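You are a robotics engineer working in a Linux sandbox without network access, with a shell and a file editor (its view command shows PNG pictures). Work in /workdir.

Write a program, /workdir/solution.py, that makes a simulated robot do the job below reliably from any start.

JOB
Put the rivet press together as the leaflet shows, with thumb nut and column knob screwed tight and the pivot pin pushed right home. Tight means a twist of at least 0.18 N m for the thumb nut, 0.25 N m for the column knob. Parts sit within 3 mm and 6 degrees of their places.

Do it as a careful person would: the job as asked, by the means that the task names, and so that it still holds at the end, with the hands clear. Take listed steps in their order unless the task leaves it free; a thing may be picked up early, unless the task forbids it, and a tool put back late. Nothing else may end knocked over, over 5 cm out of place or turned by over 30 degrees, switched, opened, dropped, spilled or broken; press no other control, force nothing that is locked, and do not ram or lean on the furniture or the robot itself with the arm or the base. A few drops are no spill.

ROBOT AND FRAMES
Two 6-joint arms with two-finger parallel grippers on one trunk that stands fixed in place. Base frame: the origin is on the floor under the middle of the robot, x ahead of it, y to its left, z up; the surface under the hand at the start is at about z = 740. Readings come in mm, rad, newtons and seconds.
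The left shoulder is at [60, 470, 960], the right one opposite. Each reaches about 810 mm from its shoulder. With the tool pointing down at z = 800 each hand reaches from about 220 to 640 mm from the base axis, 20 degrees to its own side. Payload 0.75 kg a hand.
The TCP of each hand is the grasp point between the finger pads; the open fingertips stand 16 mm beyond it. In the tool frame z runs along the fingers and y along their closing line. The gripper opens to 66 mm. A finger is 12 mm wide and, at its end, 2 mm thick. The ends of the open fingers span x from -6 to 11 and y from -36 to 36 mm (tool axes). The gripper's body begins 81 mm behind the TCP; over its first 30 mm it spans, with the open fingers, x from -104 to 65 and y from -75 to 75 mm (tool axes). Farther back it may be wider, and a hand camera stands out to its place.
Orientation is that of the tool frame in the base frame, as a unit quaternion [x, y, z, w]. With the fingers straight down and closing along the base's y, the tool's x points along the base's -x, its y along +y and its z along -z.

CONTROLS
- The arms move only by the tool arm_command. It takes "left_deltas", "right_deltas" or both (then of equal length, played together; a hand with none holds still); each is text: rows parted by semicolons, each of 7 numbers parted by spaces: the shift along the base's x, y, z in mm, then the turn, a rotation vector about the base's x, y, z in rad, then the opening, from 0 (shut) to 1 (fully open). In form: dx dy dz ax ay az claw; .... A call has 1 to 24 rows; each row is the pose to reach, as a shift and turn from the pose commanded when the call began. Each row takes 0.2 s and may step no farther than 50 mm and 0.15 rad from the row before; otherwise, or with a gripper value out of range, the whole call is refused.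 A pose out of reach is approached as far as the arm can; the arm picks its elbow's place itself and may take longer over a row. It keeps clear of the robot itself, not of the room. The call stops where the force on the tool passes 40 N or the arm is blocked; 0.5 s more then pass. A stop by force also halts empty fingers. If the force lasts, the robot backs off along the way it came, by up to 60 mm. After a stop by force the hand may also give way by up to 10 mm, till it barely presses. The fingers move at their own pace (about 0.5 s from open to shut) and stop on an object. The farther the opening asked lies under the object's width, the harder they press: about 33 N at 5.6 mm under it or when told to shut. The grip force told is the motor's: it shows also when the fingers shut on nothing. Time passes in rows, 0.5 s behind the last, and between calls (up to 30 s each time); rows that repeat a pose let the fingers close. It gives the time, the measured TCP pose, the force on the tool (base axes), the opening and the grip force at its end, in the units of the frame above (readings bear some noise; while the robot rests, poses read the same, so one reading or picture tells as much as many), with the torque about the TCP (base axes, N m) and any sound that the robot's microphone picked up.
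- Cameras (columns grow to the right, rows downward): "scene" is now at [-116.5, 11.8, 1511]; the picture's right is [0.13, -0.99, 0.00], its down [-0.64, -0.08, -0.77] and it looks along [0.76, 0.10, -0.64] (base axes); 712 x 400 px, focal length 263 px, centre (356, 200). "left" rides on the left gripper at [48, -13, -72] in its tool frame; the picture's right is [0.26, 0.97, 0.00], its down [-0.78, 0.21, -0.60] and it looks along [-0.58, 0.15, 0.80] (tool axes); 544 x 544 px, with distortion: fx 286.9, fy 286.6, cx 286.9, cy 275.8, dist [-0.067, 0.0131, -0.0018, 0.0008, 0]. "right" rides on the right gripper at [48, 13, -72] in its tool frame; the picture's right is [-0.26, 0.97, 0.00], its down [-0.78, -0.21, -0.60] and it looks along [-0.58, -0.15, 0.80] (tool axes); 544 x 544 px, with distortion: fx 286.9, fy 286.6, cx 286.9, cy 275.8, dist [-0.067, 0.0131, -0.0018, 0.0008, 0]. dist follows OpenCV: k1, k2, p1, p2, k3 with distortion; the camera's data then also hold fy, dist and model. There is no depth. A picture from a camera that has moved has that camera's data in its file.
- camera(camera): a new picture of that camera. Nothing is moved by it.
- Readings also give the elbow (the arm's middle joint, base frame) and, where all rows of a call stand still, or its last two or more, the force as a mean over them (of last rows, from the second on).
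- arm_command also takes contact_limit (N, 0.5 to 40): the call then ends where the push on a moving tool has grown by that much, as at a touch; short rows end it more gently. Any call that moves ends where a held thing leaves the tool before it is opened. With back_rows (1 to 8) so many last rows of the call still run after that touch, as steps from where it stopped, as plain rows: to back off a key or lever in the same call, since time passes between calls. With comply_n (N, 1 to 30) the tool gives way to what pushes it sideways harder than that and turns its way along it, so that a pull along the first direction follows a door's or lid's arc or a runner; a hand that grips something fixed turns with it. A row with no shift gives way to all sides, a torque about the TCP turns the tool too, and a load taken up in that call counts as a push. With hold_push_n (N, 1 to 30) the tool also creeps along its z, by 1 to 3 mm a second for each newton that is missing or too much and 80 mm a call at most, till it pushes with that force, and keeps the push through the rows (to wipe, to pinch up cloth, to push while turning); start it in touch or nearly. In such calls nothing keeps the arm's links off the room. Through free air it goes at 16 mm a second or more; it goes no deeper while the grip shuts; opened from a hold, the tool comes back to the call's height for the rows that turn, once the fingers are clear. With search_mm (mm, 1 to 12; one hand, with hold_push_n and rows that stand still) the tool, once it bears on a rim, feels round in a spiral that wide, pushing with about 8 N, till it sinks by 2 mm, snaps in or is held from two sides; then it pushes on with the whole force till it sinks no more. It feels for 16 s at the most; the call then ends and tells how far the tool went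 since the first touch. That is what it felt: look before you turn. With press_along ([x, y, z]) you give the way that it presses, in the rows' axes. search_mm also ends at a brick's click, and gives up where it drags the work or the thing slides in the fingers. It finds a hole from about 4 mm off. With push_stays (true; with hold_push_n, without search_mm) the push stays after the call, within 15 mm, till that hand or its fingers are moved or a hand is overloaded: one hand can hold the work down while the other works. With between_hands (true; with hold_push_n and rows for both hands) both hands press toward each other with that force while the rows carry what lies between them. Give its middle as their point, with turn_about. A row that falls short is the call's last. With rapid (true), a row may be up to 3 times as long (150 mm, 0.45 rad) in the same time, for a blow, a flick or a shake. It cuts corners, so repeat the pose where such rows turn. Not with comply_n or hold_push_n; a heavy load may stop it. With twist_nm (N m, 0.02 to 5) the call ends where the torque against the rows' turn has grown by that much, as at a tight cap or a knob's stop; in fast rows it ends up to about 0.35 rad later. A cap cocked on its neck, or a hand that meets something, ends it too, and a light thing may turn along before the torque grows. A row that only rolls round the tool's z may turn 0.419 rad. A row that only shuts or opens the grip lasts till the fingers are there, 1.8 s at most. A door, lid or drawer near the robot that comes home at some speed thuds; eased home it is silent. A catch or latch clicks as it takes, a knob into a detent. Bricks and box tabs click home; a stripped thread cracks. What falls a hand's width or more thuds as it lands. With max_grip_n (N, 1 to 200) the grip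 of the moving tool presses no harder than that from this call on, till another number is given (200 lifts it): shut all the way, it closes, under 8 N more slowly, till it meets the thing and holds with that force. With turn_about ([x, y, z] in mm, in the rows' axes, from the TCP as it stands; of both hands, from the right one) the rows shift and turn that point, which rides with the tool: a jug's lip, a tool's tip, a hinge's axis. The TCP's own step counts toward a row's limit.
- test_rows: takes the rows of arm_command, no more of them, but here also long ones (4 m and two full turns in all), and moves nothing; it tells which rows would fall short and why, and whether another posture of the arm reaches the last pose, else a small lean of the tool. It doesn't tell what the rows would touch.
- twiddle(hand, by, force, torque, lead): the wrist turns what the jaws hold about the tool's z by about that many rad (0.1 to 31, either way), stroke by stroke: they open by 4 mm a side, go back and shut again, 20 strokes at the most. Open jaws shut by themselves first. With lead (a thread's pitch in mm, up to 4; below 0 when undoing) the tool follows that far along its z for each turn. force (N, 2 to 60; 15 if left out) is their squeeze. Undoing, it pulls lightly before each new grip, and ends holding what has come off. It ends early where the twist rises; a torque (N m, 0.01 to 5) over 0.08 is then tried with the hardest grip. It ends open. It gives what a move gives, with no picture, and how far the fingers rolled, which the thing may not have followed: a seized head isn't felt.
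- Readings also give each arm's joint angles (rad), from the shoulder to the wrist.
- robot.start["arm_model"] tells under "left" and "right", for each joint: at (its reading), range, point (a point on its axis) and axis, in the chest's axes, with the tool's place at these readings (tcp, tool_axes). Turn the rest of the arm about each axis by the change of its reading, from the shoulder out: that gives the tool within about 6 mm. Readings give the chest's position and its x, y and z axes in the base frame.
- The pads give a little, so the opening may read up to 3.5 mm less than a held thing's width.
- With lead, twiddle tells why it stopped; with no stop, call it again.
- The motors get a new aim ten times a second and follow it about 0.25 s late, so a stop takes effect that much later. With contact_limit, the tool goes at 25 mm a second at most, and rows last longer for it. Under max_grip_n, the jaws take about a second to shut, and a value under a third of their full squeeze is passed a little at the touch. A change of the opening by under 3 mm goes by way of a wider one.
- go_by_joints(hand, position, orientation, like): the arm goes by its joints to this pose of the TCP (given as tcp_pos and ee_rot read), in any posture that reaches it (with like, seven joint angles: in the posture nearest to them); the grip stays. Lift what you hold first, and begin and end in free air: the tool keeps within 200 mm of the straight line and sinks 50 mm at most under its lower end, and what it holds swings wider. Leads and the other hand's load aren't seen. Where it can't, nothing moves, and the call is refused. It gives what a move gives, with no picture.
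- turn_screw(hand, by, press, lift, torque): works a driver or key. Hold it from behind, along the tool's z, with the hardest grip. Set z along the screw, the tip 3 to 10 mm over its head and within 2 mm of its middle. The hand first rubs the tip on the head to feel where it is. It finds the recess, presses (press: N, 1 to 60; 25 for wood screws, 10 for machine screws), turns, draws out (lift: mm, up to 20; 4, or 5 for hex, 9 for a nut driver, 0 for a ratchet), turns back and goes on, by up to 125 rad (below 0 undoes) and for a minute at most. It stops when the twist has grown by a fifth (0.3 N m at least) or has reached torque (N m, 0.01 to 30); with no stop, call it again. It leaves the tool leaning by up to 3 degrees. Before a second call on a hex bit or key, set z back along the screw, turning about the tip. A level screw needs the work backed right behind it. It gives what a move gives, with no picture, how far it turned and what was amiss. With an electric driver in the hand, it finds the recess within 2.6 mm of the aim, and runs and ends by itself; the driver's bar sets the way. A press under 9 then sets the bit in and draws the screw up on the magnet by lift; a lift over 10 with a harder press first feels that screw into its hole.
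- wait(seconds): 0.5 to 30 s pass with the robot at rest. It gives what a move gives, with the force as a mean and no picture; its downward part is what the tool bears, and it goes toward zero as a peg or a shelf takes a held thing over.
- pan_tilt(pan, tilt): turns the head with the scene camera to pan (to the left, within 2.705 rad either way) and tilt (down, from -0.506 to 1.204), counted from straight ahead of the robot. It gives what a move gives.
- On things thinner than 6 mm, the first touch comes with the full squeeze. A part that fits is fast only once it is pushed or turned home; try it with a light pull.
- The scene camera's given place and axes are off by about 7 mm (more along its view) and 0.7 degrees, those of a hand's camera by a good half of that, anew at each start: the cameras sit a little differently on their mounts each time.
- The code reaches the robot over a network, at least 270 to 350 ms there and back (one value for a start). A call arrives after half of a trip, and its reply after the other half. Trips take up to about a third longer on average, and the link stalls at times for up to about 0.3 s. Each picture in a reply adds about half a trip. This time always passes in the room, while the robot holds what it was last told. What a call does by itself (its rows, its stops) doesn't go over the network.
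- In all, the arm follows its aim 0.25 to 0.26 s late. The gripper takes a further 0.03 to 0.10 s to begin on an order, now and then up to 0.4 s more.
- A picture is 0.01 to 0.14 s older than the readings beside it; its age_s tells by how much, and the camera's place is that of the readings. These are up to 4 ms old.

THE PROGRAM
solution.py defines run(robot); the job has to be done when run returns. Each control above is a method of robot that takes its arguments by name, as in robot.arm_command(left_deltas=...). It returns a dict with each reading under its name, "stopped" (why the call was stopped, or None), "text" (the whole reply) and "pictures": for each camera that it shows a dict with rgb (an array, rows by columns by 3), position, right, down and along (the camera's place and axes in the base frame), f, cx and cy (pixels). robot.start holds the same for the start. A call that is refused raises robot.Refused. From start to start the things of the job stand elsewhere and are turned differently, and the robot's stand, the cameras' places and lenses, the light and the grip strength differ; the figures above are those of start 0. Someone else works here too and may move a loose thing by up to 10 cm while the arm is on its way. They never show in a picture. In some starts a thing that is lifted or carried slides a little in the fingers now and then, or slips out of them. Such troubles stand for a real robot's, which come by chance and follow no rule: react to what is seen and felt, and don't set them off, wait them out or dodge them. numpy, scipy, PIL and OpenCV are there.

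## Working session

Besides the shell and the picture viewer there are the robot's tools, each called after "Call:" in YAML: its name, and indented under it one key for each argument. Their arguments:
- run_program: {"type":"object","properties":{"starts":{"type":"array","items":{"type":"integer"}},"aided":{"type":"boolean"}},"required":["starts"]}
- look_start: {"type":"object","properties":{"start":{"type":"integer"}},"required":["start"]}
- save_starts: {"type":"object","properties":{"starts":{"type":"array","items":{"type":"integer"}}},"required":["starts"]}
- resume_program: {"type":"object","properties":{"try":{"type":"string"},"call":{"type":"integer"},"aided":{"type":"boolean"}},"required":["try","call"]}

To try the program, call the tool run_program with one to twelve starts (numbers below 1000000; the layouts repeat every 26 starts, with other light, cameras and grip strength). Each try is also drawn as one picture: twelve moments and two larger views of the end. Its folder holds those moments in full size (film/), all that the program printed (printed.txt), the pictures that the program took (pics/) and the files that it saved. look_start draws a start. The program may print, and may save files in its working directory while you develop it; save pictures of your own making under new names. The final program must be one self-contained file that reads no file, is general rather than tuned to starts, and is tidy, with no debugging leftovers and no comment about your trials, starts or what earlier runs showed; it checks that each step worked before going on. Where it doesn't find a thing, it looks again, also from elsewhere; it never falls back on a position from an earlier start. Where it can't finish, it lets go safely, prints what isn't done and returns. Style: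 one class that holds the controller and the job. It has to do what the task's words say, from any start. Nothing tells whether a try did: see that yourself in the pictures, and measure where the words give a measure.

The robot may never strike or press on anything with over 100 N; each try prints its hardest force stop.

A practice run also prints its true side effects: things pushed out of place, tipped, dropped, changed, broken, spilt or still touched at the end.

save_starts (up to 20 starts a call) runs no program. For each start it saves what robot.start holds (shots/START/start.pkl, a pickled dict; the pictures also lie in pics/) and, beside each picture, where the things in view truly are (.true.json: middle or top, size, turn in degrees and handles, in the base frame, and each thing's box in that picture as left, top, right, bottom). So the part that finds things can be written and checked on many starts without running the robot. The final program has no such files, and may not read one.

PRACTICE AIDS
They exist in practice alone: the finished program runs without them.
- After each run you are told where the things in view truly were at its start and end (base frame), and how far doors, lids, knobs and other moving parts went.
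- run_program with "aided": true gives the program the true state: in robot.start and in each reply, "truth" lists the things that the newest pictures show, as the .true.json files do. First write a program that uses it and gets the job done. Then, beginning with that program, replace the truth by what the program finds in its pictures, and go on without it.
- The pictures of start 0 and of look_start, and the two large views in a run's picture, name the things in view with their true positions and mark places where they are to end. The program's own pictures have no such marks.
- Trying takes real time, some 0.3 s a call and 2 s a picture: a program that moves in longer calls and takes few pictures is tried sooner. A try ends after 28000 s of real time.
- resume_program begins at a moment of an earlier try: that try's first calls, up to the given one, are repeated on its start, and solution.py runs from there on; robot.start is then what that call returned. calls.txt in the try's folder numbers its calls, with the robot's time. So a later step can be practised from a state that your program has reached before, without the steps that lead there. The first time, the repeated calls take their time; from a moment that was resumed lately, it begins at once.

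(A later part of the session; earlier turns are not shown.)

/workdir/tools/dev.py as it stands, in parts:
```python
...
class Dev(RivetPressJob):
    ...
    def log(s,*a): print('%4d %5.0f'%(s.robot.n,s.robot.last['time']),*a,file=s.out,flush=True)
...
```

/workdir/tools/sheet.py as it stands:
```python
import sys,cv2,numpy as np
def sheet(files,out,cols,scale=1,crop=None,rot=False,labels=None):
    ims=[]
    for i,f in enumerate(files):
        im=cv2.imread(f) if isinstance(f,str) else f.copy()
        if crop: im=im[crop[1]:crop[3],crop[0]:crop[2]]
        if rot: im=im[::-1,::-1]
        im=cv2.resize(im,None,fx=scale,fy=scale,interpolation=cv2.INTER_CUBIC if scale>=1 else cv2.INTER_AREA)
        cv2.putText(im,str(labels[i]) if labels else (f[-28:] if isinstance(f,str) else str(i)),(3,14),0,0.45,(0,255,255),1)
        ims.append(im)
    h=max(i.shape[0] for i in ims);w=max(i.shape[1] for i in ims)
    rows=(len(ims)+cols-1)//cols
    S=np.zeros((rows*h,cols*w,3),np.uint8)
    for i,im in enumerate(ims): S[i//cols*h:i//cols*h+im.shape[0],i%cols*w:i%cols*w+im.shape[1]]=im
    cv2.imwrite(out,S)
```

```bash
cd /workdir; sed -n 2015,2412p solution.py
```

```text
    def back_out(self, hand):
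        """Draws the held part off its rim, if it is on or in it."""
        rest = PARTS[hand.load.name].depth + 11 - self.standoff(hand.load, 20)
        if rest > 2:
            self.bear(hand, shifted(self.tool(hand), rest * self.way_out(hand.load)), step=4)

    def insert(self, hand, leg):
        """Works the held part onto its seat or its thread, backing off and lining up anew where it does not go."""
        part = PARTS[hand.load.name]
        finish = self.catch_thread if part.twist else self.feed
        for _ in range(7):
            if all(self.enter(hand, leg, rim) for rim in part.rims) and finish(hand, leg):
                return
            self.back_out(hand)
            if part.twist:
                self.roll(hand, 0.1 - STROKE)
        raise Setback("it does not go in")

    def mount(self, hand, leg):
        """Sets the held part on its seat, screws it down if it has a thread, and lets it go."""
        thing = hand.load
        self.hover(hand, leg)
        self.insert(hand, leg)
        if PARTS[thing.name].twist:
            self.let_go(hand, shifted(self.seat(thing), self.misfit(thing, leg)[0] * EZ), 10)
            self.screw_down(hand, thing)
        else:
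            self.let_go(hand, self.seat(thing) @ leg.turn)

    # ------------------------------------------------------------ screwing

    def centre_on(self, hand, thing):
        """Sets the open hand's roll axis on that of a round part, with the pads at its pinch."""
        axis, grip = -thing.T[:3, 2], np.r_[-hand.error[6:8], PAD[2]]
        pinch = apply(thing.T, PARTS[thing.name].pinches[0][0])
        for _ in range(3):
            tool = self.tool(hand)
            off = pinch - apply(tool, grip)
            if norm(off[:2]) < 1.3 and abs(off[2]) < 2.2:
                return
            T = pose(pinch, aligning(tool[:3, 2], axis) @ tool[:3, :3]) @ pose(-grip)
            if norm(off) > 8:
                for place in (tool, T):
                    self.slide(hand, shifted(place, -25 * axis), 6)
            if norm(off) > 8 or angle_between(tool[:3, 2], axis) > 3 * DEG:
                self.slide(hand, T, 3)
            else:
                self.follow(hand, [self.inching(hand, pinch, off * (1, 1, abs(off[2]) > 1.5))] * 2)
            self.relax(hand)

    def catch_thread(self, hand, leg):
        """Gives the held part its first turn; tells whether it then holds against a light pull."""
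        thing, way = hand.load, self.way_out(hand.load)
        before = self.misfit(thing, leg)[0]
        self.relax(hand)
        self.roll(hand, STROKE)
        self.bear(hand, shifted(self.tool(hand), 2 * way), 4 * way)
        return self.review(hand, leg) < before + 1

    def stroke(self, hand, thing, start, end, step, twist):
        """Grips a part on its thread, rolls the wrist and lets go; tells whether the twist grew by that much."""
        width = PARTS[thing.name].pinches[0][2]
        self.expect_free(self.roll(hand, start))
        self.centre_on(hand, thing)
        self.set_gap(hand, 0)
        stopped = self.roll(hand, end, step, twist_nm=twist) if abs(hand.gap - width) < 3.5 else None
        held = abs(hand.gap - width) < 3.5
        self.set_gap(hand, width + 10)
        if held:
            thing.T = shifted(thing.T, -EZ * (hand.q[5] - start) / (2 * np.pi) * PARTS[thing.name].pitch)
        else:
            self.look(hand)
        return held and "torque" in (stopped or "")

    def screw_down(self, hand, thing):
        """Runs a part down its thread, stroke by stroke, and then tightens it slowly, well over what is asked.

        Where the fingers slip before that, less of a margin has to do.
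        """
        part, margins = PARTS[thing.name], [1.5, 1.5, 1.3, 1.15, 1.15]
        for _ in range(24):
            if self.stroke(hand, thing, -STROKE, STROKE, 0.4, 0.1) and self.standoff(thing, 20) < part.home and margins:
                if self.stroke(hand, thing, 0, 1.2, 0.06, margins.pop(0) * part.twist):
                    return
        raise Setback("the " + thing.name + " does not come tight")

    def screw_on(self, hand, thing):
        """Comes back to a part that is on its thread and screws it down."""
        width, grips = PARTS[thing.name].pinches[0][2], self.grips[thing.name]
        poses = thing.T @ ROUND @ grips.T[grips.axial][0]
        grip = inverse(thing.T) @ poses[np.abs(self.posture(hand, poses)[:, 5]).argmin()]
        self.go_home(self.other(hand))
        self.take_hold(hand, thing, grip, width)
        self.set_gap(hand, width + 10)
        self.screw_down(hand, thing)

    # ------------------------------------------------------------ finishing with the fingertips

    def poking(self, hand, thing, point):
        """Tool poses, the easiest first, that have the shut fingertips just off a point at one side of the head."""
        head, side = self.things["head"], np.sign(point[0])
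        heading, dip, roll = np.mgrid[-30:31:30, 25:66:10, 0:360:30].reshape(3, -1) * DEG
        poses = (head.T @ pose(point + 10 * side * EX) @ spun(EZ, heading) @ spun(EY, -side * (np.pi / 2 + dip))
                 @ spun(EZ, roll) @ pose(-FINGERTIP))
        costs = strain(self.posture(hand, poses)) + heading ** 2 + (dip - 0.7) ** 2
        around, beside = self.obstacles(hand), self.obstacles(hand, thing)
        for i in np.argsort(costs)[:np.isfinite(costs).sum()]:
            if (self.room(hand, poses[i], 0, around) > 5
                    and self.room(hand, shifted(poses[i], -10 * side * head.T[:3, 0]), 0, beside) > 8):
                yield poses[i]

    def inspect(self, hand, doubt):
        self.unsettle_press(doubt)
        self.check_press([self.look(self.other(hand)), self.look(hand)])

    def poke(self, thing, point, watched, lack, forces):
        """Pushes a thing at a point of the head's frame, one short step for each force, as long as lack() is over 0."""
        hand, inward = self.hands[int(point[0] > 0)], -np.sign(point[0]) * self.things["head"].T[:3, 0]
        self.clear_hands()
        hand.opening = 0
        self.go_to_first(hand, (shifted(T, -25 * inward) for T in self.poking(hand, thing, point)))
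        away = self.tool(hand)
        poised = shifted(away, 25 * inward)
        self.watch(hand, watched, [poised])
        self.inspect(hand, 0.2)
        self.slide(hand, poised, 5)
        for force in forces:
            self.inspect(hand, 0.2)
            if lack() <= 0:
                break
            air = body_distance(thing.body, thing.T, apply(self.tool(hand), hand_skin(0)[0]), 20).min()
            way = air - 1 if air > 3 else max(air, 0) + min(lack() + 0.6, 1.5)
            q = self.inching(hand, apply(self.tool(hand), FINGERTIP), way * inward)
            self.follow(hand, np.linspace(hand.q, q, 4)[1:], force * (air <= 3) * inward, free=False)
        self.slide(hand, away, 5)
        self.inspect(hand, 0.4)

    def push_pin_home(self):
        """Presses on the pin's head, since the fingers that held it may have met the cheek before it did."""
        pin = self.things["pin"]
        for _ in range(2):
            self.poke(pin, apply(PARTS["pin"].seat, 54 * EZ), apply(pin.T, pin.body.point[pin.body.point[:, 2] > 37]),
                      lambda: 1, (0, 0, 4, 6))
            if self.standoff(pin, 20) < RIGHT_HOME:
                break
        self.pin_pushed = True

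    def swivel(self):
        """How far the ram's bore stands to the side of the die."""
        head = self.things["head"]
        return apply(inverse(self.seat(head)) @ head.T, PARTS["ram"].seat[:3, 3])[0]

    def straighten(self):
        """Nudges the head, which the push on the pin swivels within its play, back over the die."""
        head, side = self.things["head"], np.sign(self.swivel())
        nose = apply(head.T, np.mgrid[-19:20:38, -74:-20:13, -40:41:20].reshape(3, -1).T)
        self.poke(head, np.array([side * 18, -55, 19]), nose, lambda: side * self.swivel() - STRAIGHT / 2,
                  0.7 * np.arange(-2, 7).clip(0))

    # ------------------------------------------------------------ bringing the foot within reach

    def drag_forces(self, along):
        """The lift (N) that the grip can bear, and the pull that then moves the foot at this cosine to its axis."""
        lift = 0.36 * self.squeeze
        return lift, (FOOT_DRAG - lift) * (0.7 + 0.3 * np.abs(along))

    def drag_toil(self, bosses, aheads):
        """What each leg of each way costs either hand, for its length, the load on the waist and the reach."""
        way = bosses[:, -1:] - bosses[:, :1] + 1e-6
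        along = np.cos(np.angle(aheads / way))
        toil = []
        for hand in self.hands:
            arm = bosses - complex(*hand.shoulder[:2])
            waist = self.drag_forces(along)[1] * np.abs((arm / way * np.abs(way)).imag) / 1000
            stretch = (np.abs(arm) - 580).clip(0) / 60
            rate = 1 + (waist - 8.5).clip(0) ** 2 / 2 + stretch ** 2 + stretch ** 4 + along.clip(max=0) ** 2
            toil.append((rate * np.abs(way) / 100 + np.minimum(np.abs(way) / 50, 0.3)).mean(1))
        return np.array(toil)

    def drag_way(self, hint):
        """Legs (hand, poses) that bring the foot to a workplace, and the parts that are in their way.

        The stops of the boss are bred from straight ways and from `hint`, the legs that were planned before.
        """
        foot, random = self.things["foot"], np.random.default_rng(0)
        start, goal = on_plan(foot.T), on_plan(WORKPLACE)[0]
        corners = np.array([40 + 60j, 40 - 60j, -140 - 60j, -140 + 60j, 40 + 60j])
        rim = np.interp(np.arange(24) / 6, range(5), corners)
        plans = {t.name: floor_plan(t.body, t.T) for t in self.things.values() if t.T is not None and t is not foot}
        plans["platform"] = floor_plan(PLATFORM, pose())
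        first = {name: plan(start[0] + start[1] * rim).min() for name, plan in plans.items()}
        stops = [np.linspace(a, b, 5)[1:] for b in (goal, goal.conjugate()) for a in (start[0], b)]
        stops = np.array(stops + [[on_plan(leg[-1])[0] for _, leg in hint]] * bool(hint)).T
        for spread in 130 * 0.68 ** np.arange(11):
            noise = random.normal(size=(4, 2500, 2)) @ (1, 1j) * np.minimum([[200], [200], [200], [20]], spread)
            stops = np.hstack([stops, stops[:, random.integers(stops.shape[1], size=2500)] + noise])
            bosses, aheads = trailing(*start, stops)
            toil = self.drag_toil(bosses, aheads)
            cost = toil.min(0).sum(0) + 7 * misplacement(bosses[-1, -1], aheads[-1, -1]) ** 1.5
            cost += LEFT_TOLL * (bosses[-1, -1].imag > 0)
            outline = (bosses[:, 1:, :, None] + aheads[:, 1:, :, None] * rim).astype(np.complex64)
            blocked = {}
            for name in (name for name in plans if first[name] < 330):
                lack = (min(16, first[name] - 2) - plans[name](outline).min(3)).clip(0)
                if name in PARTS:
                    blocked[name] = (lack.max((0, 1)) > 4) | (first[name] < 1)
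                    cost += (3 + 5 * PARTS[name].mass) * (lack.max((0, 1)) / 4).clip(max=1)
                else:
                    cost += lack.max((0, 1)) / 2 + lack.sum((0, 1)) / 10
            order = np.argsort(cost)[:int(spread) // 2 + 5]
            stops, best = stops[:, order], order[0]
        legs = [(self.hands[k], off_plan(boss, ahead))
                for k, boss, ahead in zip(toil[..., best].argmin(0), bosses[..., best], aheads[..., best])]
        return legs, [self.things[name] for name in blocked if blocked[name][best]]

    def next_pull(self, legs):
        """The hand, its grip on the boss and the foot's poses for as much of the way as one grip is good for.

        The jaws close along the pull, since the round boss would slip out of them sideways.
        """
        grips, foot = self.grips["foot"], self.things["foot"]
        boss, ahead = on_plan(foot.T)
        hand, leg = next((leg for leg in legs if abs(on_plan(leg[1][-1])[0] - boss) > 18), legs[-1])
        way = on_plan(leg[-1])[0] - boss
        way /= np.ceil(abs(way) * (1 + 0.5 * abs(np.sin(np.angle(way / ahead)))) / LONGEST_PULL)
        poses = off_plan(*(steps[0, :, 0] for steps in trailing(boss, ahead, np.array([[boss + way]]))))
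        tools = poses @ grips.T[:, None]
        tools = np.concatenate([tools[:, :1] @ pose(-RUN_UP * EZ), tools], 1)
        across = np.abs(tools[:, 1:, :2, 1] @ (way.imag, -way.real)).max(1) / abs(way)
        obstacles = Record(bodies=self.standing(foot) + [(PLATFORM, pose())], arms=[])
        costs = np.array([strain(self.posture(option, tools)).max(1) + 3 * (option is not hand)
                          for option in self.hands]) + 8 * across ** 2 + tools[:, 1, 2, 2] + grips.cost
        for k, i in zip(*np.unravel_index(np.argsort(costs, axis=None), costs.shape)):
            if np.isfinite(costs[k, i]) and all(self.room(self.hands[k], T, 32 + SPARE, obstacles, enough=6) > 4
                                                for T in tools[i, [0, 1, 6, -1]]):
                return self.hands[k], grips.T[i], poses
        raise Setback("the foot cannot be gripped")

    def drag(self, hand, grip, poses):
        """Takes some of the foot's weight off its front and slides it through the poses."""
        foot, way = self.things["foot"], apply(poses[-1], BOSS) - apply(poses[0], BOSS)
        self.go_home(self.other(hand))
        self.take_hold(hand, foot, grip, 32)
        poses = foot.T @ inverse(poses[0]) @ poses
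        path = self.posture(hand, poses @ inverse(foot.T) @ self.tool(hand))
        lift, pull = self.drag_forces(poses[5, :3, 1] @ unit(way))
        self.follow(hand, [*path, path[-1]], lift * EZ + pull * unit(way), free=False)
        self.relax(hand)
        reached = apply(self.tool(hand), PAD) - (hand.gap < 28) * pull * unit(way)
        self.set_gap(hand, 32 + SPARE)
        self.believe(foot, poses[cdist(apply(poses, BOSS), [reached]).argmin()], np.diag(DRAGGED_DOUBT ** 2))
        self.slide(hand, shifted(self.tool(hand) @ pose(-RUN_UP * EZ), 10 * EZ), 8)
        self.sighted(hand, foot)

    def bring_foot(self):
        """Drags the foot to a workplace, after putting aside the parts that are in its way."""
        legs = []
        for _ in range(40):
            if misplacement(*on_plan(self.things["foot"].T)) < 1:
                return
            legs, crowd = self.drag_way(legs)
            swept = [(BODIES["foot"], T) for _, leg in legs for T in leg[::2]]
            leaning_on_it = [thing for thing in crowd if not self.set_aside(thing, swept)]
            self.drag(*self.next_pull(legs))
            if leaning_on_it or misplacement(*on_plan(self.things["foot"].T)) < 1:
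                self.survey()
        raise Setback("the foot does not come to a workplace")

    # ------------------------------------------------------------ the assembly

    def seated(self, thing):
        """Whether a part sits where it belongs, in any of its like turns."""
        part = PARTS[thing.name]
        places = self.seat(thing) @ part.twins
        offs = [(norm(apply(thing.T, thing.body.middle) - apply(T, thing.body.middle)),
                 norm(difference(thing.T, T)[3:]) if len(places) < 20 else angle_between(thing.T[:3, 2], T[:3, 2]))
                for T in places]
        return (any(shift < 3 + part.slack / 2 and tilt < 6 * DEG for shift, tilt in offs)
                and self.standoff(thing, 20) < part.home + 0.4)

    def install(self, thing):
        """Takes a part one carry nearer its seat; if that brings it there, checks how it sits."""
        part, hand = PARTS[thing.name], self.nearer_hand(thing)
        if part.twist and self.engaged(thing):
            self.screw_on(hand, thing)
        elif self.seated(thing):
            return self.mounted.append(thing.name)
        else:
            leg = self.plan(thing)[0]
            hand = leg.hand
            self.distrust(thing, leg.grip, 0.3)
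            self.pick(thing, leg)
            if leg.stop.reserved is not None:
                return self.put_down(hand, leg.stop.T @ leg.turn)
            if part.twist and angle_between(thing.T[:3, 2], -EZ) > 5 * DEG:
                return self.unload(hand)
            self.begun.append(thing.name)
            self.mount(hand, leg)
        self.draw_back(hand)
        self.unsettle_press(0.7)
        self.check_press([self.look(self.other(hand)), self.sighted(hand, thing)])
        if not self.seated(thing):
            raise Setback("the " + thing.name + " does not sit right")
        self.mounted.append(thing.name)

    def unload(self, hand):
        """Puts the held part down wherever the present grip allows; a part on its thread is left there."""
        thing, part = hand.load, PARTS[hand.load.name]
        if part.twist and self.engaged(thing):
            return self.let_go(hand, self.place(thing))
        self.back_out(hand)
        obstacles = self.obstacles(hand)
        for rests in (part.rests, [-thing.T[2, :3]]):
            stages = self.stages(thing, rests, count=12)
            places = np.array([stage.T for stage in stages]).reshape(-1, 1, 4, 4) @ part.twins
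            tools = self.carrying(hand, places)
            costs = strain(self.posture(hand, np.stack([tools, shifted(tools, RUN_UP * EZ)]))).max(0)
            costs += np.array([stage.cost for stage in stages])[:, None]
            for i in zip(*np.unravel_index(np.argsort(costs, axis=None)[:np.isfinite(costs).sum()], costs.shape)):
                if self.room(hand, tools[i], hand.gap + SPARE, obstacles, enough=3) > 1:
                    return self.put_down(hand, places[i])
        raise Setback("there is no place to put the " + thing.name + " down")

    def clear_hand(self, hand):
        if hand.load and hand.gap < 2:
            self.forget(hand.load)
            hand.load = None
        if hand.load:
            self.unload(hand)
        elif hand.opening == 0:
            self.set_gap(hand, hand.gap + SPARE)
        if self.room(hand, self.tool(hand), hand.gap, self.obstacles(hand)) < 12:
            with suppress(Setback):
                self.draw_back(hand)
        self.go_home(hand)

    def clear_hands(self):
        """Frees both hands, whatever they were doing, and takes them home."""
        first, second = sorted(self.hands, key=lambda hand: hand.load is not None)
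        with suppress(Setback):
            self.clear_hand(first)
        self.clear_hand(second)
        self.clear_hand(first)

    def undone(self):
        return [name for name in PARTS if name not in self.mounted]

    def wanting(self):
        """What is still to be done, in words; nothing if the job is done."""
        if self.undone() or self.missing():
            return "not mounted: " + ", ".join(self.undone()) if self.undone() else "the boards are not in sight"
        if not self.pin_pushed:
            return "the pin is not pushed right home"
        return "the ram is not over the die" if abs(self.swivel()) > STRAIGHT else ""

    def advance(self):
        """Does the next thing that the job needs; a ram that has sunk too deep shows that its spring is gone."""
        self.seek_at_seat(0.6)
        if self.missing():
            return self.survey()
        if not self.undone():
            return self.straighten() if self.pin_pushed else self.push_pin_home()
        self.pin_pushed = False
        first, *later = (self.things[name] for name in self.undone())
        early = [thing for thing in later if thing.name in self.begun and self.engaged(thing)]
        if not self.begun and misplacement(*on_plan(self.things["foot"].T)) > 1.5:
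            self.bring_foot()
        elif PARTS[first.name].drop and self.engaged(first) and self.standoff(first, 12) < -10:
            self.forget(self.things[self.mounted[-1]])
        elif not (early and self.set_aside(early[-1], [])):
            self.install(first)

    def report(self, setback):
        print("Setback:", setback)

    def assemble(self):
        """Works until all is mounted; after a setback it clears the hands and goes on from how things are."""
        for hand in self.hands:
            self.take_over(hand)
        upset, best, effort = False, 0, 0
        while self.wanting() and effort < (PATIENCE if self.undone() else 6):
            try:
                if upset:
                    self.clear_hands()
                self.advance()
                upset = False
            except Setback as setback:
                self.report(setback)
                upset = True
            effort = 0 if len(self.mounted) > best else effort + 1
            best = max(best, len(self.mounted))
        with suppress(Setback):
            self.clear_hands()
        print("Not finished, " + self.wanting() if self.wanting() else "The press is assembled.")


def run(robot):
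    RivetPressJob(robot).assemble()
```

```bash
cd /workdir; ls runs/048_start104 | head; sed -n 1,200p tools/dev.py | cut -c1-170; cat tools/stub.py
```

```text
calls.txt
cp_die.pkl
cp_die_done.pkl
cp_guide.pkl
cp_guide_done.pkl
cp_head.pkl
cp_head_done.pkl
cp_knob.pkl
cp_knob_done.pkl
cp_lever.pkl
import sys,os,time,pickle,traceback,re,json,glob
os.environ.setdefault('OMP_NUM_THREADS','1')
sys.path[:0]=['/workdir/build','/workdir/tools']
from job import *
import job
from sheet import sheet
cv2.setNumThreads(1)
np.set_printoptions(precision=1,suppress=True,linewidth=200)
NAMES={'press foot':'foot','brass die':'die','edge guide':'guide','column spacer':'spacer','press head':'head','return spring':'spring','press ram':'ram','press lever':'l
def alltruth(s):
    T={}
    for f in glob.glob(f'/workdir/shots/{s%26}/pics/*.true.json'):
        for t in json.load(open(f))['things']:
            if t['name'] in NAMES: T[NAMES[t['name']]]=t
    return T
def truepose(n,T):
    t=T[n];b=BODIES[n]
    if n=='pin': return pose(t['centre'],turn(EZ*T.get('ram board',T['lever'])['yaw']*DEG)@turn(EY*np.pi/2))@pose((0,0,-27))
    if t['tilt']: return None
    return pose((*t['centre'][:2],749 if n=='lever' else t['foot_top_z'][0]),turn(EZ*t['yaw']*DEG))
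def d6(d): return '[%.1f %.1f %.1f | %.1f %.1f %.1f]'%tuple(np.r_[d[:3],d[3:]/DEG])
def overlay(v,things,scale=2,centre=None,half=None,col=(0,255,0)):
    im=cv2.resize(v.rgb[:,:,::-1],None,fx=scale,fy=scale,interpolation=cv2.INTER_CUBIC);things=list(things)
    for k,(body,T) in enumerate(things):
        e=visible_edges(v,body,T,things[:k]+things[k+1:]);uv,z=project(v,apply(T,e.points))
        for u in ((uv+.5)*scale-.5).round().astype(int): im[u[1]:u[1]+1+(scale>2.9),u[0]:u[0]+1+(scale>2.9)]=col
    if centre is not None:
        u=np.clip(project(v,np.array(centre,float))[0],half,544-half);im=im[int((u[1]-half)*scale):int((u[1]+half)*scale),int((u[0]-half)*scale):int((u[0]+half)*scale)]
    return im[::-1,::-1].copy() if v.rgb.shape[0]==544 else im
class Rec:
    def __init__(s,robot):
        s.robot=robot;s.start=robot.start;s.Refused=robot.Refused;s.f=open('log.pkl','wb');s.n=0;s.truth={};s.last=robot.start;s.put('start',{},robot.start)
    def put(s,n,k,r):
        pickle.dump((n,k,{a:b for a,b in r.items() if a!='pictures'}),s.f);s.f.flush()
        if 'sound' in r.get('text','').lower() or 'click' in r.get('text',''): print(s.n,head(r),file=open('sounds.txt','a'))
        for t in r.get('truth',[]):
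            if t['name'] in NAMES: s.truth[NAMES[t['name']]]=t
        if 'time' in r: s.last=r
    def __getattr__(s,n):
        def f(**k):
            r=getattr(s.robot,n)(**k);s.n+=1;s.put(n,k,r);return r
        return f
def load(d):
    out=[];f=open(d+'/log.pkl','rb')
    while True:
        try: out.append(pickle.load(f))
        except EOFError: return out
def startno(): return int(re.search(r'start(\d+)',os.getcwd()).group(1))
def loadview(path):
    d=pickle.load(open(path,'rb'))
    if d['pic']['rgb'].ndim<3: d['pic']['rgb']=cv2.imdecode(d['pic']['rgb'],1)
    v=develop(d['pic']);v.T=d['T'];v.screens=d['screens'];v.d=d
    if d['tool'] is not None: mask_fingers(v,d['tool'],d['gap'])
    return v
class Dev(RivetPressJob):
    def __init__(s,robot):
        s.out=open('out.txt','w');s.t0=time.time();os.makedirs('views',exist_ok=True)
        super().__init__(Rec(robot))
    def log(s,*a): print('%4d %5.0f'%(s.robot.n,s.robot.last['time']),*a,file=s.out,flush=True)
    def snap(s,hand):
        cam=s.robot.camera
        def spy(**k):
            r=cam(**k);s.pic=r['pictures'][k['camera']];return r
        s.robot.camera=spy
        try: v=super().snap(hand)
        finally: del s.robot.camera
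        v.n=s.robot.n;v.pic=dict(s.pic,rgb=cv2.imencode('.jpg',s.pic['rgb'],[1,95,cv2.IMWRITE_JPEG_SAMPLING_FACTOR,cv2.IMWRITE_JPEG_SAMPLING_FACTOR_444])[1]);v.before=s.t
    def keep(s,v,late=False):
        h=v.hand
        if late:
            d=pickle.load(open('views/%04d.pkl'%v.n,'rb'));d['tool']=v.T@inverse(d['T'])@d['tool'];d['T']=v.T;d['things']={n:t.T for n,t in s.things.items() if t.T is not
        pickle.dump(dict(pic=v.pic,T=v.T,screens=v.screens,tool=v.T@inverse(nudged(h.mount,h.error[18:])),gap=h.gap,hand=h.name,q=h.q,things={n:s.place(t) for n,t in s.th
    def look(s,hand,*a,**k):
        v=super().look(hand,*a,**k);s.keep(v)
        s.log('look',hand.name[0],d6(difference(s.tool(hand),v.before)),' '.join('%s%s:%.2f/%.1f'%('' if n in v.seen else '!',n.replace(' ','')[:6],f.match,f.surprise) fo
        return v
    def command(s,hand,aims,**k):
        r=super().command(hand,aims,**k)
        if r: s.log('STOP',r)
        return r
    def take_over(s,h): s.log('take over',h.name);super().take_over(h)
    def seed(s,noise=0):
        T=alltruth(startno());r=np.random.default_rng(0)
        for n in T:
            P=truepose(n,T)
            if P is not None:
                sig=np.array([1+noise,1+noise,.3,.003,.003,.02])
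                if n in('pin','lever'): sig=np.array([1+noise,1+noise,1,.02,.02,.02])
                s.believe(s.things[n],P,np.diag(sig**2))
    def checkpoint(s,tag):
        pickle.dump({k:v for k,v in s.__dict__.items() if k not in('robot','out','pic','grips','debug','readings','sweeps')},open('cp_%s.pkl'%tag,'wb'));s.log('CHECKPOINT
    @classmethod
    def restore(cls,robot,path,base):
        s=cls.__new__(cls);s.__dict__.update(pickle.load(open(path,'rb')));s.out=open('out.txt','w');os.makedirs('views',exist_ok=True);s.robot=Rec(robot);s.base=base;s.s
        for n,t in s.things.items(): t.body=BODIES[n]
        for h in s.hands: h.give=getattr(h,'give',np.zeros(6))
        s.grips={name: grips_of(BODIES[name], part.pinches, part.twist) for name, part in PARTS.items()};s.grips['foot']=grips_of(BODIES['foot'],BOSS_PINCHES)
        was=[h.read for h in s.hands]
        if 'left_tcp_pos' in robot.start:
            s.note(robot.start)
            for h,T in zip(s.hands,was):
                d=difference(h.read,T)
                if norm(d[:3])>5 or norm(d[3:])>.03: s.log('REPLAY DIFFERS',h.name,d6(d));s.take_over(h)
        return s
def oddpose(n,T):
    """rough pose of a tilted thing from its truth (offline planning tests only)"""
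    t=T[n];b=BODIES[n]
    if t['tilt']<30: return pose((*t['centre'][:2],t['foot_top_z'][0]+4),turn(EZ*t['yaw']*DEG))
    up={'guide':EY,'head':EX,'spacer':EX}.get(n,leaning(t['tilt'])[0])
    if n=='head' and t['tilt']<70: return pose((*t['centre'][:2],740),turn(EZ*t['yaw']*DEG))
    return shifted(resting(b,up,t['yaw']*DEG),(*t['centre'][:2],max(t['foot_top_z'][0],740)))
class Fake:
    def __init__(s,n): s.start=pickle.load(open(f'/workdir/shots/{n%26}/start.pkl','rb'))
def offline(n,cls=RivetPressJob):
    j=cls(Fake(n));T=alltruth(n)
    for k in T:
        P=truepose(k,T);j.believe(j.things[k],oddpose(k,T) if P is None else P,np.eye(6)*1e-4)
    return j
def legtext(l):
    T=l.stop.T@l.turn@l.grip
    return '%s w%.0f ->(%.0f,%.0f) up%.0f tilt%.0f'%(l.hand.name[0],l.width,*l.stop.T[:2,3],angle_between(l.stop.T[:3,2],EZ)/DEG,angle_between(T[:3,2],-EZ)/DEG)
def fit(j,th,leg,tag):
    h,m,r=j.misfit(th,leg);j.log('   ',tag,'h %.1f'%h,'miss',m,'turn',r/DEG,'F',th.holder.force if th.holder else '','gap',th.holder.gap if th.holder else '')
def head(r): return ' | '.join(l for l in r['text'].split('\n') if not re.match(r'(left_|right_|chest|head pan|time)',l))
class Lock:
    def __enter__(s):
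        import fcntl
        while True:
            for k in range(2):
                s.f=open('/tmp/lock%d'%k,'w')
                try: fcntl.flock(s.f,fcntl.LOCK_EX|fcntl.LOCK_NB);return
                except OSError: s.f.close()
            s.f=open('/tmp/lock%d'%(os.getpid()%2),'w');fcntl.flock(s.f,fcntl.LOCK_EX);return
    def __exit__(s,*a): s.f.close()
def trim():
    import ctypes,gc;gc.collect();ctypes.CDLL('libc.so.6').malloc_trim(0)
class Loud(Dev):
    stop_after=None
    def tr(s,n):
        t=s.robot.truth.get(n);return t and '%s z%s y%s t%s'%(t['centre'][:2],t['foot_top_z'],t['yaw'],t['tilt'])
    def timed(s,tag,f,*a):
        t=time.process_time()
        try: return f(*a)
        finally:
            if time.process_time()-t>3: s.log('cpu',tag,'%.0fs'%(time.process_time()-t))
    def report(s,e): s.log('SETBACK',e,'@',[f.name for f in traceback.extract_tb(e.__traceback__) if 'job.py' in f.filename][1:]);s.checkpoint('sb%d'%s.robot.n);s.sb+=1
    sb=0;max_sb=4;limit=4500
    def note(s,r):
        if hasattr(s,'t0') and (time.time()-s.t0>s.limit or s.sb>=s.max_sb or os.path.exists('/tmp/STOP')): s.log('LIMIT');s.sb=0;s.limit=1e9;raise SystemExit
        if 'Stopped' in r.get('text','') or r.get('stopped') or not getattr(s,'skip',0): s.tw=min((-float(Rotation.from_quat(r[h+'_ee_rot']).as_matrix()[:,2]@r[h+'_torque
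        s.skip=bool(r.get('stopped'))
        return super().note(r)
    def identify(s,views,names,rounds):
        with Lock():
            was=s.missing();s.timed('identify',super().identify,views,names,rounds)
            if names is PARTS or len(names)==1:
                for v in views: v.maps={}
                trim()
            if names is PARTS:
                s.log('FOUND',' '.join('%s:%s'%(k[:5],'NONE' if s.things[k].T is None else '%.0f'%norm(apply(s.things[k].T,BODIES[k].middle)-s.robot.truth[k]['centre']) i
                for v in views: s.keep(v,True)
            for v in views: v.maps={}
            trim()
    def survey(s):
        s.log('SURVEY',s.missing());super().survey();trim();s.checkpoint('survey%d'%s.robot.n)
    def drag_way(s,hint):
        legs,crowd=s.timed('way',super().drag_way,hint);s.log('WAY from',np.round(on_plan(s.things['foot'].T)[0]),[h.name[0]+'(%.0f,%.0f,%.0f)'%(*apply(l[-1],BOSS)[:2],np
    def drag(s,h,grip,poses):
        s.log('DRAG',h.name,apply(poses[0],BOSS)[:2],apply(poses[-1],BOSS)[:2],'tilt %.0f'%(angle_between(grip[:3,2],-EZ)/DEG));super().drag(h,grip,poses)
        T=s.things['foot'].T;s.log('DRAGGED off',d6(difference(T,poses[-1])),'squeeze',s.squeeze,'mis %.2f'%misplacement(*on_plan(T)),s.tr('foot'))
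    def follow(s,h,path,push=np.zeros(3),**k):
        r=super().follow(h,path,push,**k)
        if norm(push)>14: s.log('  pulled',push,'F',h.force,'lag',d6(difference(s.tool(h),s.tool(h,path[-1]))),'gap',h.gap)
        return r
    def plan(s,th):
        legs=s.timed('plan',super().plan,th);s.log('PLAN',th.name,'%.1f'%legs[0].cost,[legtext(l) for l in legs]);return legs
    def plan_aside(s,th,res): l=s.timed('aside',super().plan_aside,th,res);s.log('ASIDE',th.name,l and '%.1f'%l.cost,l and legtext(l));return l
    def route(s,*a): return s.timed('route',super().route,*a)
    def review(s,h,leg,*a):
        b=s.misfit(h.load,leg);r=super().review(h,leg,*a);t=s.robot.truth.get(h.load.name);fit(s,h.load,leg,'(%.1f %s) true %s'%(b[0],b[1],t and (t['foot_top_z'][0],t['ti
    def refit(s,views,th):
        T=s.place(th);super().refit(views,th);d=difference(s.place(th),T)
        if norm(d)>1e-6: s.log('REFIT',th.name,d6(d))
    def insert(s,h,leg): s.leg=leg;s.checkpoint(h.load.name.replace(' ',''));s.log('q',h.q);super().insert(h,leg)
    def catch_thread(s,h,leg): r=super().catch_thread(h,leg);s.log('thread',r);return r
    def seated(s,th):
        r=super().seated(th)
        if s.standoff(th,25)<120: s.log('SEATED' if r else 'NOT SEATED',th.name,d6(difference(th.T,s.seat(th))),s.tr(th.name))
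        return r
    def install(s,th):
        super().install(th)
        if th.name in s.mounted:
            s.checkpoint(th.name.replace(' ','')+'_done')
            if th.name==s.stop_after: raise SystemExit
    def unload(s,h): s.log('UNLOAD',h.load.name,'%.1f'%(angle_between(h.load.T[:3,2],-EZ)/DEG));super().unload(h)
    def seek_at_seat(s,least):
        if not set(s.missing()[:1])&set(s.begun): return
        th=s.things[s.missing()[0]];super().seek_at_seat(least);s.log('SEEK',th.name,th.T is not None and '%.1f'%s.standoff(th,20),s.tr(th.name))
    def roll(s,h,*a,**k):
        r=super().roll(h,*a,**k)
import sys;sys.path[:0]=['/workdir/tools']
from dev import *
def run(robot):
    j=Loud(robot);j.limit=6000;j.max_sb=8;j.go()
```

```bash
cd /workdir; sed -n 1195,1324p solution.py; ls runs/050_start152/pics | wc -l; ls runs/050_start152/pics | head; ls runs/050_start152/film
```

```text
    def mass(hand):
        return PARTS[hand.load.name].mass if hand.load else 0.0

    def give(self, hand, q, push):
        """How far the joints' aims have to lead them to carry the load and to push (N) at the pads."""
        arm = links(hand.shoulder, q)
        force = push + self.mass(hand) * GRAVITY * EZ
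        return force @ leverage(arm, apply(arm.tool, PAD))[:3] / 1000 / JOINT_STIFFNESS

    def take_over(self, hand):
        """Commands the hand to stay where it is, so that its aim is known exactly."""
        hand.going, hand.give = np.zeros(6), self.give(hand, hand.q, 0)
        hand.aim = links(hand.shoulder, hand.q + hand.sag + hand.give).tool
        with suppress(self.robot.Refused):
            self.note(self.robot.go_by_joints(hand=hand.name, position=hand.aim[:3, 3].tolist(),
                                              orientation=Rotation.from_matrix(hand.aim[:3, :3]).as_quat().tolist()))

    def command(self, hand, steps, **options):
        """Plays up to 24 rows, each a nudge of the hand's aim; returns why the arm stopped, if it did."""
        text = "; ".join(" ".join(f"{value:.5f}" for value in (*step, hand.opening / FULL_GAP)) for step in steps)
        try:
            stopped = self.note(self.robot.arm_command(**{hand.name + "_deltas": text}, **options))["stopped"]
        except self.robot.Refused as refusal:
            raise Setback(str(refusal)) from refusal
        hand.aim = nudged(hand.aim, steps[-1])
        if stopped:
            self.take_over(hand)
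        return stopped

    def send(self, hand, aims, **options):
        """Commands joint aims, in as many rows as they need."""
        poses, last = [], hand.aim
        for T in (links(hand.shoulder, q).tool for q in aims):
            step = difference(T, last)
            poses.extend(between(last, T, int(max(norm(step[:3]) / 49, norm(step[3:]) / 0.148)) + 1))
            last = T
        for first in range(0, len(poses), 24):
            stopped = self.command(hand, [difference(T, hand.aim) for T in poses[first:first + 24]], **options)
            if stopped:
                return stopped
        return None

    def paced(self, hand, path):
        """The path with postures put in where the shoulder could not rise fast enough."""
        for a, b in zip([hand.q, *path], path):
            pace = max(0.022 * shoulder_reserve(a, self.mass(hand)), 0.005)
            yield from np.linspace(a, b, int(max(a[1] - b[1], 0) / pace) + 2)[1:]

    def follow(self, hand, path, push=np.zeros(3), free=True, **options):
        """Leads the joints through postures, aiming ahead by their friction and by a push (N) at the pads.

        A joint that has no way to go is aimed at the middle of its friction, where it neither creeps nor presses.
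        """
        aims, anchor, travelled = [], hand.q.copy(), np.zeros(6)
        idle = np.abs(np.subtract(path, hand.q)).max(0) <= 0.0007
        held = np.where(idle & (hand.going != 0), hand.q + hand.sag, joint_angles(hand.shoulder, hand.aim) - hand.give)
        hand.going = hand.going * ~idle
        for q in self.paced(hand, path):
            change = q - anchor
            moving = np.abs(change) > np.where(change * hand.going > 0, 0.0002, 0.0007)
            travelled = np.where(moving, np.where(change * hand.going > 0, travelled, 0) + np.abs(change), travelled)
            hand.going, anchor = np.where(moving, np.sign(change), hand.going), np.where(moving, q, anchor)
            held = np.where(moving, q + hand.sag + hand.going * hand.friction, held)
            hand.give = self.give(hand, q, push)
            aims.append(held + hand.give)
        stopped = self.send(hand, aims, **options)
        if free and not stopped:
            miss = (held - hand.q - hand.sag - hand.going * hand.friction) * (travelled > 0)
            if np.abs(miss).max() > 0.04:
                self.take_over(hand)
            else:
                hand.sag = JOINT_SAG + np.clip(hand.sag + 0.7 * miss - JOINT_SAG, -JOINT_FRICTION - 0.002,
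                                               JOINT_FRICTION + 0.002)
                hand.friction = np.clip(hand.friction + 0.2 * miss * hand.going, JOINT_FRICTION / 2, 2 * JOINT_FRICTION)
        return stopped

    def relax(self, hand):
        self.follow(hand, [hand.q], free=False)

    def inching(self, hand, point, shift):
        """The posture that shifts a point of the tool by a few mm, with the wrist and just one more joint.

        Where that would turn the tool too much, all joints take part.
        """
        J = leverage(links(hand.shoulder, hand.q + hand.error[:6]), point)
        shift_and_roll, change = np.vstack([J[:3], J[3:, 5] @ J[3:]]), np.zeros(6)
        joints = max(([k, 3, 4, 5] for k in range(3)), key=lambda some: abs(np.linalg.det(shift_and_roll[:, some])))
        change[joints] = np.linalg.solve(shift_and_roll[:, joints], np.r_[shift, 0])
        change[:3] *= norm(J[:3, :3] @ change[:3]) > 0.7
        if norm(J[3:] @ change) > 2.5 * DEG:
            change = np.linalg.solve(J, np.r_[shift, 0, 0, 0])
        return hand.q + change

    def roll(self, hand, angle, step=0.4, **options):
        """Turns the wrist alone, to the given joint angle."""
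        by = angle - joint_angles(hand.shoulder, hand.aim)[5]
        angles = np.linspace(0, by, int(abs(by) / step) + 2)[1:]
        return self.command(hand, np.outer(angles, np.r_[0, 0, 0, hand.aim[:3, 2]]), **options)

    def set_gap(self, hand, gap, **options):
        """Opens or shuts the fingers where the hand is."""
        hand.opening = float(np.clip(gap, 0, FULL_GAP))
        return self.send(hand, [joint_angles(hand.shoulder, hand.aim)] * 2, **options)

    def straight(self, hand, T, step):
        """Postures along the straight way of the tool to T, slowing down at its end."""
        start = self.tool(hand)
        way = difference(T, start)
        count = int((norm(way[:3]) + 150 * norm(way[3:])) / step) + 2
        eased = 1 - (1 - np.arange(1, count + 1) / count) ** 1.5
        path = self.posture(hand, nudged(start, np.outer(eased, way)))
        if path[:, 2].min() < JOINTS_LOW[2] - 0.1 or np.abs(np.diff(path, axis=0)).max() > 1:
            raise Setback("the arm does not reach that far")
        return path

    def slide(self, hand, T, step=12.0):
        """Moves the tool straight to T through free air."""
        self.expect_free(self.follow(hand, self.straight(hand, T, step)))

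    def bear(self, hand, T, push=np.zeros(3), step=2.5):
        """Moves the tool straight toward T while it may be in touch with something."""
        return self.follow(hand, self.straight(hand, T, step), push, free=False)

    @staticmethod
    def expect_free(stopped):
        if stopped:
            raise Setback(stopped)

    # ------------------------------------------------------------ keeping clear

710
000_left.json
000_left.png
000_right.json
000_right.png
000_scene.json
000_scene.png
006_left.json
006_left.png
009_left.json
009_left.png
00_0s.png
01_46s.png
02_136s.png
03_196s.png
04_362s.png
05_522s.png
06_799s.png
07_1098s.png
08_1363s.png
09_1596s.png
10_1966s.png
11_2213s.png
```

```bash
cd /workdir; cat > /tmp/tq.py <<'E'
import sys,glob,pickle
sys.path[:0]=['/workdir/tools']
import numpy as np
from scipy.spatial.transform import Rotation
def load(d):
    out=[];f=open(d+'/log.pkl','rb')
    while True:
        try: out.append(pickle.load(f))
        except EOFError: return out
for d in sorted(glob.glob('runs/048_start*')):
    L=load(d);print(d, 'sounds:', open(d+'/sounds.txt').read()[:300] if glob.glob(d+'/sounds.txt') else None)
    for i,(n,k,r) in enumerate(L):
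        if k.get('twist_nm',0)>0.15:
            h='left' if 'left_deltas' in k else 'right'
            tz=lambda r:float(Rotation.from_quat(r[h+'_ee_rot']).as_matrix()[:,2]@r[h+'_torque'])
            p=next(x[2] for x in L[i-1::-1] if h+'_torque' in x[2])
            print('  ',i,h,'limit %.2f'%k['twist_nm'],'before %.2f after %.2f'%(tz(p),tz(r)),'roll %.2f'%(r[h+'_joint angles'][-1]-p[h+'_joint angles'][-1]) if h+'_joint angles' in r else '', 'grip',r[h+'_grasp_force'],(r['stopped'] or '')[:110])
E
python3 /tmp/tq.py; grep -h -i "twist\|ROLL" runs/048_start104/out.txt | tail -30; sed -n 200,240p tools/dev.py | cut -c1-250
```

```text
runs/048_start104 sounds: None
   338 left limit 0.27 before -0.03 after 0.13 roll -0.30 grip 24.5 stopped in row 6 (left hand): the torque grew by the amount asked; the commanded pose is now the measured one
   495 left limit 0.38 before -0.07 after 0.39 roll -0.37 grip 24.8 stopped in row 9 (left hand): the torque grew by the amount asked; the commanded pose is now the measured one
runs/048_start105 sounds: None
   306 left limit 0.27 before -0.00 after 0.13 roll -0.25 grip 33.5 stopped in row 6 (left hand): the torque grew by the amount asked; the commanded pose is now the measured one
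   520 left limit 0.38 before 0.06 after 0.40 roll -0.35 grip 33.2 stopped in row 9 (left hand): the torque grew by the amount asked; the commanded pose is now the measured one
runs/048_start106 sounds: None
runs/048_start107 sounds: None
   413 right limit 0.27 before -0.01 after 0.16 roll 0.04 grip 33.3 stopped in row 3 (right hand): the torque grew by the amount asked; the commanded pose is now the measured one
   615 right limit 0.38 before 0.05 after 0.23 roll 0.52 grip 33.1 stopped in row 11 (right hand): the torque grew by the amount asked; the commanded pose is now the measured on
runs/048_start108 sounds: None
   265 left limit 0.27 before -0.03 after 0.10 roll -0.26 grip 24.1 stopped in row 6 (left hand): the torque grew by the amount asked; the commanded pose is now the measured one
   507 left limit 0.38 before 0.02 after 0.07 roll -0.18 grip 24.1 stopped in row 5 (left hand): the torque grew by the amount asked; the commanded pose is now the measured one
runs/048_start109 sounds: None
   391 left limit 0.27 before -0.02 after 0.12 roll -0.61 grip 32.8 stopped in row 12 (left hand): the torque grew by the amount asked; the commanded pose is now the measured one
   584 left limit 0.38 before 0.08 after 0.25 roll -0.19 grip 33.0 stopped in row 5 (left hand): the torque grew by the amount asked; the commanded pose is now the measured one
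runs/048_start110 sounds: None
   278 left limit 0.27 before -0.02 after 0.23 roll -0.26 grip 33.2 stopped in row 6 (left hand): the torque grew by the amount asked; the commanded pose is now the measured one
   471 left limit 0.38 before -0.06 after 0.18 roll -0.11 grip 33.4 stopped in row 3 (left hand): the torque grew by the amount asked; the commanded pose is now the measured one
runs/048_start111 sounds: None
   345 right limit 0.27 before 0.04 after 0.26 roll 0.13 grip 33.1 stopped in row 4 (right hand): the torque grew by the amount asked; the commanded pose is now the measured one
   520 right limit 0.38 before -0.03 after -0.02 roll 0.41 grip 32.7 stopped in row 8 (right hand): the torque grew by the amount asked; the commanded pose is now the measured one
runs/048_start113 sounds: None
   362 left limit 0.27 before -0.00 after 0.20 roll -0.13 grip 24.0 stopped in row 4 (left hand): the torque grew by the amount asked; the commanded pose is now the measured one
   552 left limit 0.38 before -0.08 after 0.21 roll -0.25 grip 23.8 stopped in row 6 (left hand): the torque grew by the amount asked; the commanded pose is now the measured one
runs/048_start117 sounds: None
   253 right limit 0.27 before -0.03 after 0.14 roll 0.46 grip 32.7 stopped in row 9 (right hand): the torque grew by the amount asked; the commanded pose is now the measured one
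   440 right limit 0.38 before -0.07 after 0.05 roll 0.31 grip 33.1 stopped in row 7 (right hand): the torque grew by the amount asked; the commanded pose is now the measured one
runs/048_start126 sounds: None
   414 left limit 0.27 before -0.04 after 0.15 roll -0.20 grip 22.0 stopped in row 5 (left hand): the torque grew by the amount asked; the commanded pose is now the measured one
   649 left limit 0.38 before -0.06 after 0.42 roll -0.41 grip 22.0 stopped in row 9 (left hand): the torque grew by the amount asked; the commanded pose is now the measured one
runs/048_start128 sounds: None
   406 right limit 0.27 before 0.00 after 0.21 roll 0.59 grip 33.1 stopped in row 11 (right hand): the torque grew by the amount asked; the commanded pose is now the measured on
   658 right limit 0.38 before 0.05 after 0.22 roll 0.28 grip 33.5 stopped in row 6 (right hand): the torque grew by the amount asked; the commanded pose is now the measured one
 301   642   roll {'twist_nm': 0.1} twist 0.00 gap 26.2 q6 2.68
 305   653   roll {'twist_nm': 0.1} twist 0.05 gap 25.6 q6 2.68
 311   665   roll {'twist_nm': 0.1} twist 0.06 gap 25.1 q6 2.69
 315   676   roll {'twist_nm': 0.1} twist 0.10 gap 25.4 q6 2.68
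 319   686   roll {'twist_nm': 0.1} twist 0.06 gap 26.2 q6 2.68
 323   696   roll {'twist_nm': 0.1} twist 0.04 gap 25.8 q6 2.69
 328   705   roll {'twist_nm': 0.1} twist -0.14 gap 25.6 q6 -2.07
 339   721   roll {'twist_nm': 0.27} twist -0.13 gap 25.3 q6 0.28
 460   967   roll {'twist_nm': 0.1} twist 0.08 gap 36.6 q6 2.68
 464   978   roll {'twist_nm': 0.1} twist 0.06 gap 35.9 q6 2.69
 470   990   roll {'twist_nm': 0.1} twist 0.06 gap 35.9 q6 2.68
 478  1008   roll {'twist_nm': 0.1} twist 0.09 gap 36.0 q6 2.69
 484  1021   roll {'twist_nm': 0.1} twist 0.03 gap 36.7 q6 2.69
 489  1034   roll {'twist_nm': 0.1} twist -0.23 gap 35.9 q6 2.66
 496  1045   roll {'twist_nm': 0.375} twist -0.39 gap 36.0 q6 0.38
        r=super().roll(h,*a,**k)
        if k: s.log('  roll',k,'twist %.2f gap %.1f q6 %.2f'%(s.tw,h.gap,h.q[5]))
        return r
    def enter(s,h,leg,rim): r=super().enter(h,leg,rim);s.log('enter',rim,r);return r
    def feed(s,h,leg):
        r=super().feed(h,leg);s.log('feed',r);th=h.load
        if r and th.name=='pin' and s.pin_test:
            w=s.way_out(th);s.checkpoint('pin_in')
            for tag,d,f in(('pull',3,3),('back',-4,-7),('push',-1,-10),('push',-1,-13),('pull',3,3),('back',-4,-7)):
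                s.bear(h,shifted(s.tool(h),d*w) if d>0 else s.station(h,leg,0),f*w);s.log('PINTEST',tag,f,head(s.readings),s.tr('pin'),s.tr('head'));s.review(h,leg)
        return r
    pin_test=False
    def true_swivel(s):
        tr=s.robot.truth
        if not tr: return ''
        f=tr['foot'];R=turn(EZ*f['yaw']*DEG)
        return ' '.join('%s %s'%(k[:5],(R.T@(np.array(tr[k]['centre'])-f['centre']))[:2]) for k in('head','ram','lever','pin'))+' knob y%s'%tr['knob']['yaw'] if tr else ''
    def swivel(s):
        r=super().swivel()
        return r
    def poke(s,th,point,watched,lack,forces):
        def say(tag): s.log('POKE',th.name,tag,'out %.1f'%s.standoff(s.things['pin'],20),'sw %.1f'%RivetPressJob.swivel(s),s.true_swivel(),'F',s.hands[int(point[0]>0)].force)
        def l(): say('step air %.1f'%body_distance(th.body,th.T,apply(s.tool(s.hands[int(point[0]>0)]),hand_skin(0)[0]),20).min());return lack()
        say('begin');super().poke(th,point,watched,l,forces);say('end')
    def swing(s,h,leg): super().swing(h,leg);fit(s,h.load,leg,'swung')
    def rub(s,h,leg,*a): fit(s,h.load,leg,'pre-rub');super().rub(h,leg,*a);fit(s,h.load,leg,'rubbed')
    def stroke(s,h,th,*a):
        r=super().stroke(h,th,*a);s.log('stroke',a[:2],r,'q6 %.1f h %.1f'%(h.q[5],th.T[2,3]-s.seat(th)[2,3]),'off',s.offs,'true',s.robot.truth[th.name]['foot_top_z'][0] if th.name in s.robot.truth else '');return r
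    def centre_on(s,h,th):
        f=lambda:apply(s.tool(h),np.r_[-h.error[6:8],PAD[2]])-apply(th.T,PARTS[th.name].pinches[0][0])
        a=f();n=s.robot.n;super().centre_on(h,th);s.offs='%s %d %s'%(a,s.robot.n-n,f())
    def watch(s,h,*a): s.timed('watch',super().watch,h,*a);m=s.other(h);s.log('watch from',s.camera(m)[:3,3]-a[0].mean(0))
    def pick(s,th,leg):
        s.leg=leg;s.log('PICK',th.name,legtext(leg),s.tr(th.name));super().pick(th,leg);s.log('gap',leg.hand.gap,'inhand',d6(difference(leg.grip@th.T,pose())),'F',leg.hand.force)
    def put_down(s,h,T):
        th=h.load;super().put_down(h,T);s.log('PUT',th.name,d6(difference(th.T,T)),s.tr(th.name))
    def go(s):
        try: s.assemble()
        except SystemExit: pass
        except Exception: s.log(traceback.format_exc())
        s.log('END',s.mounted,'cpu %.0f real %.0f'%(time.process_time(),time.time()-s.t0))
```

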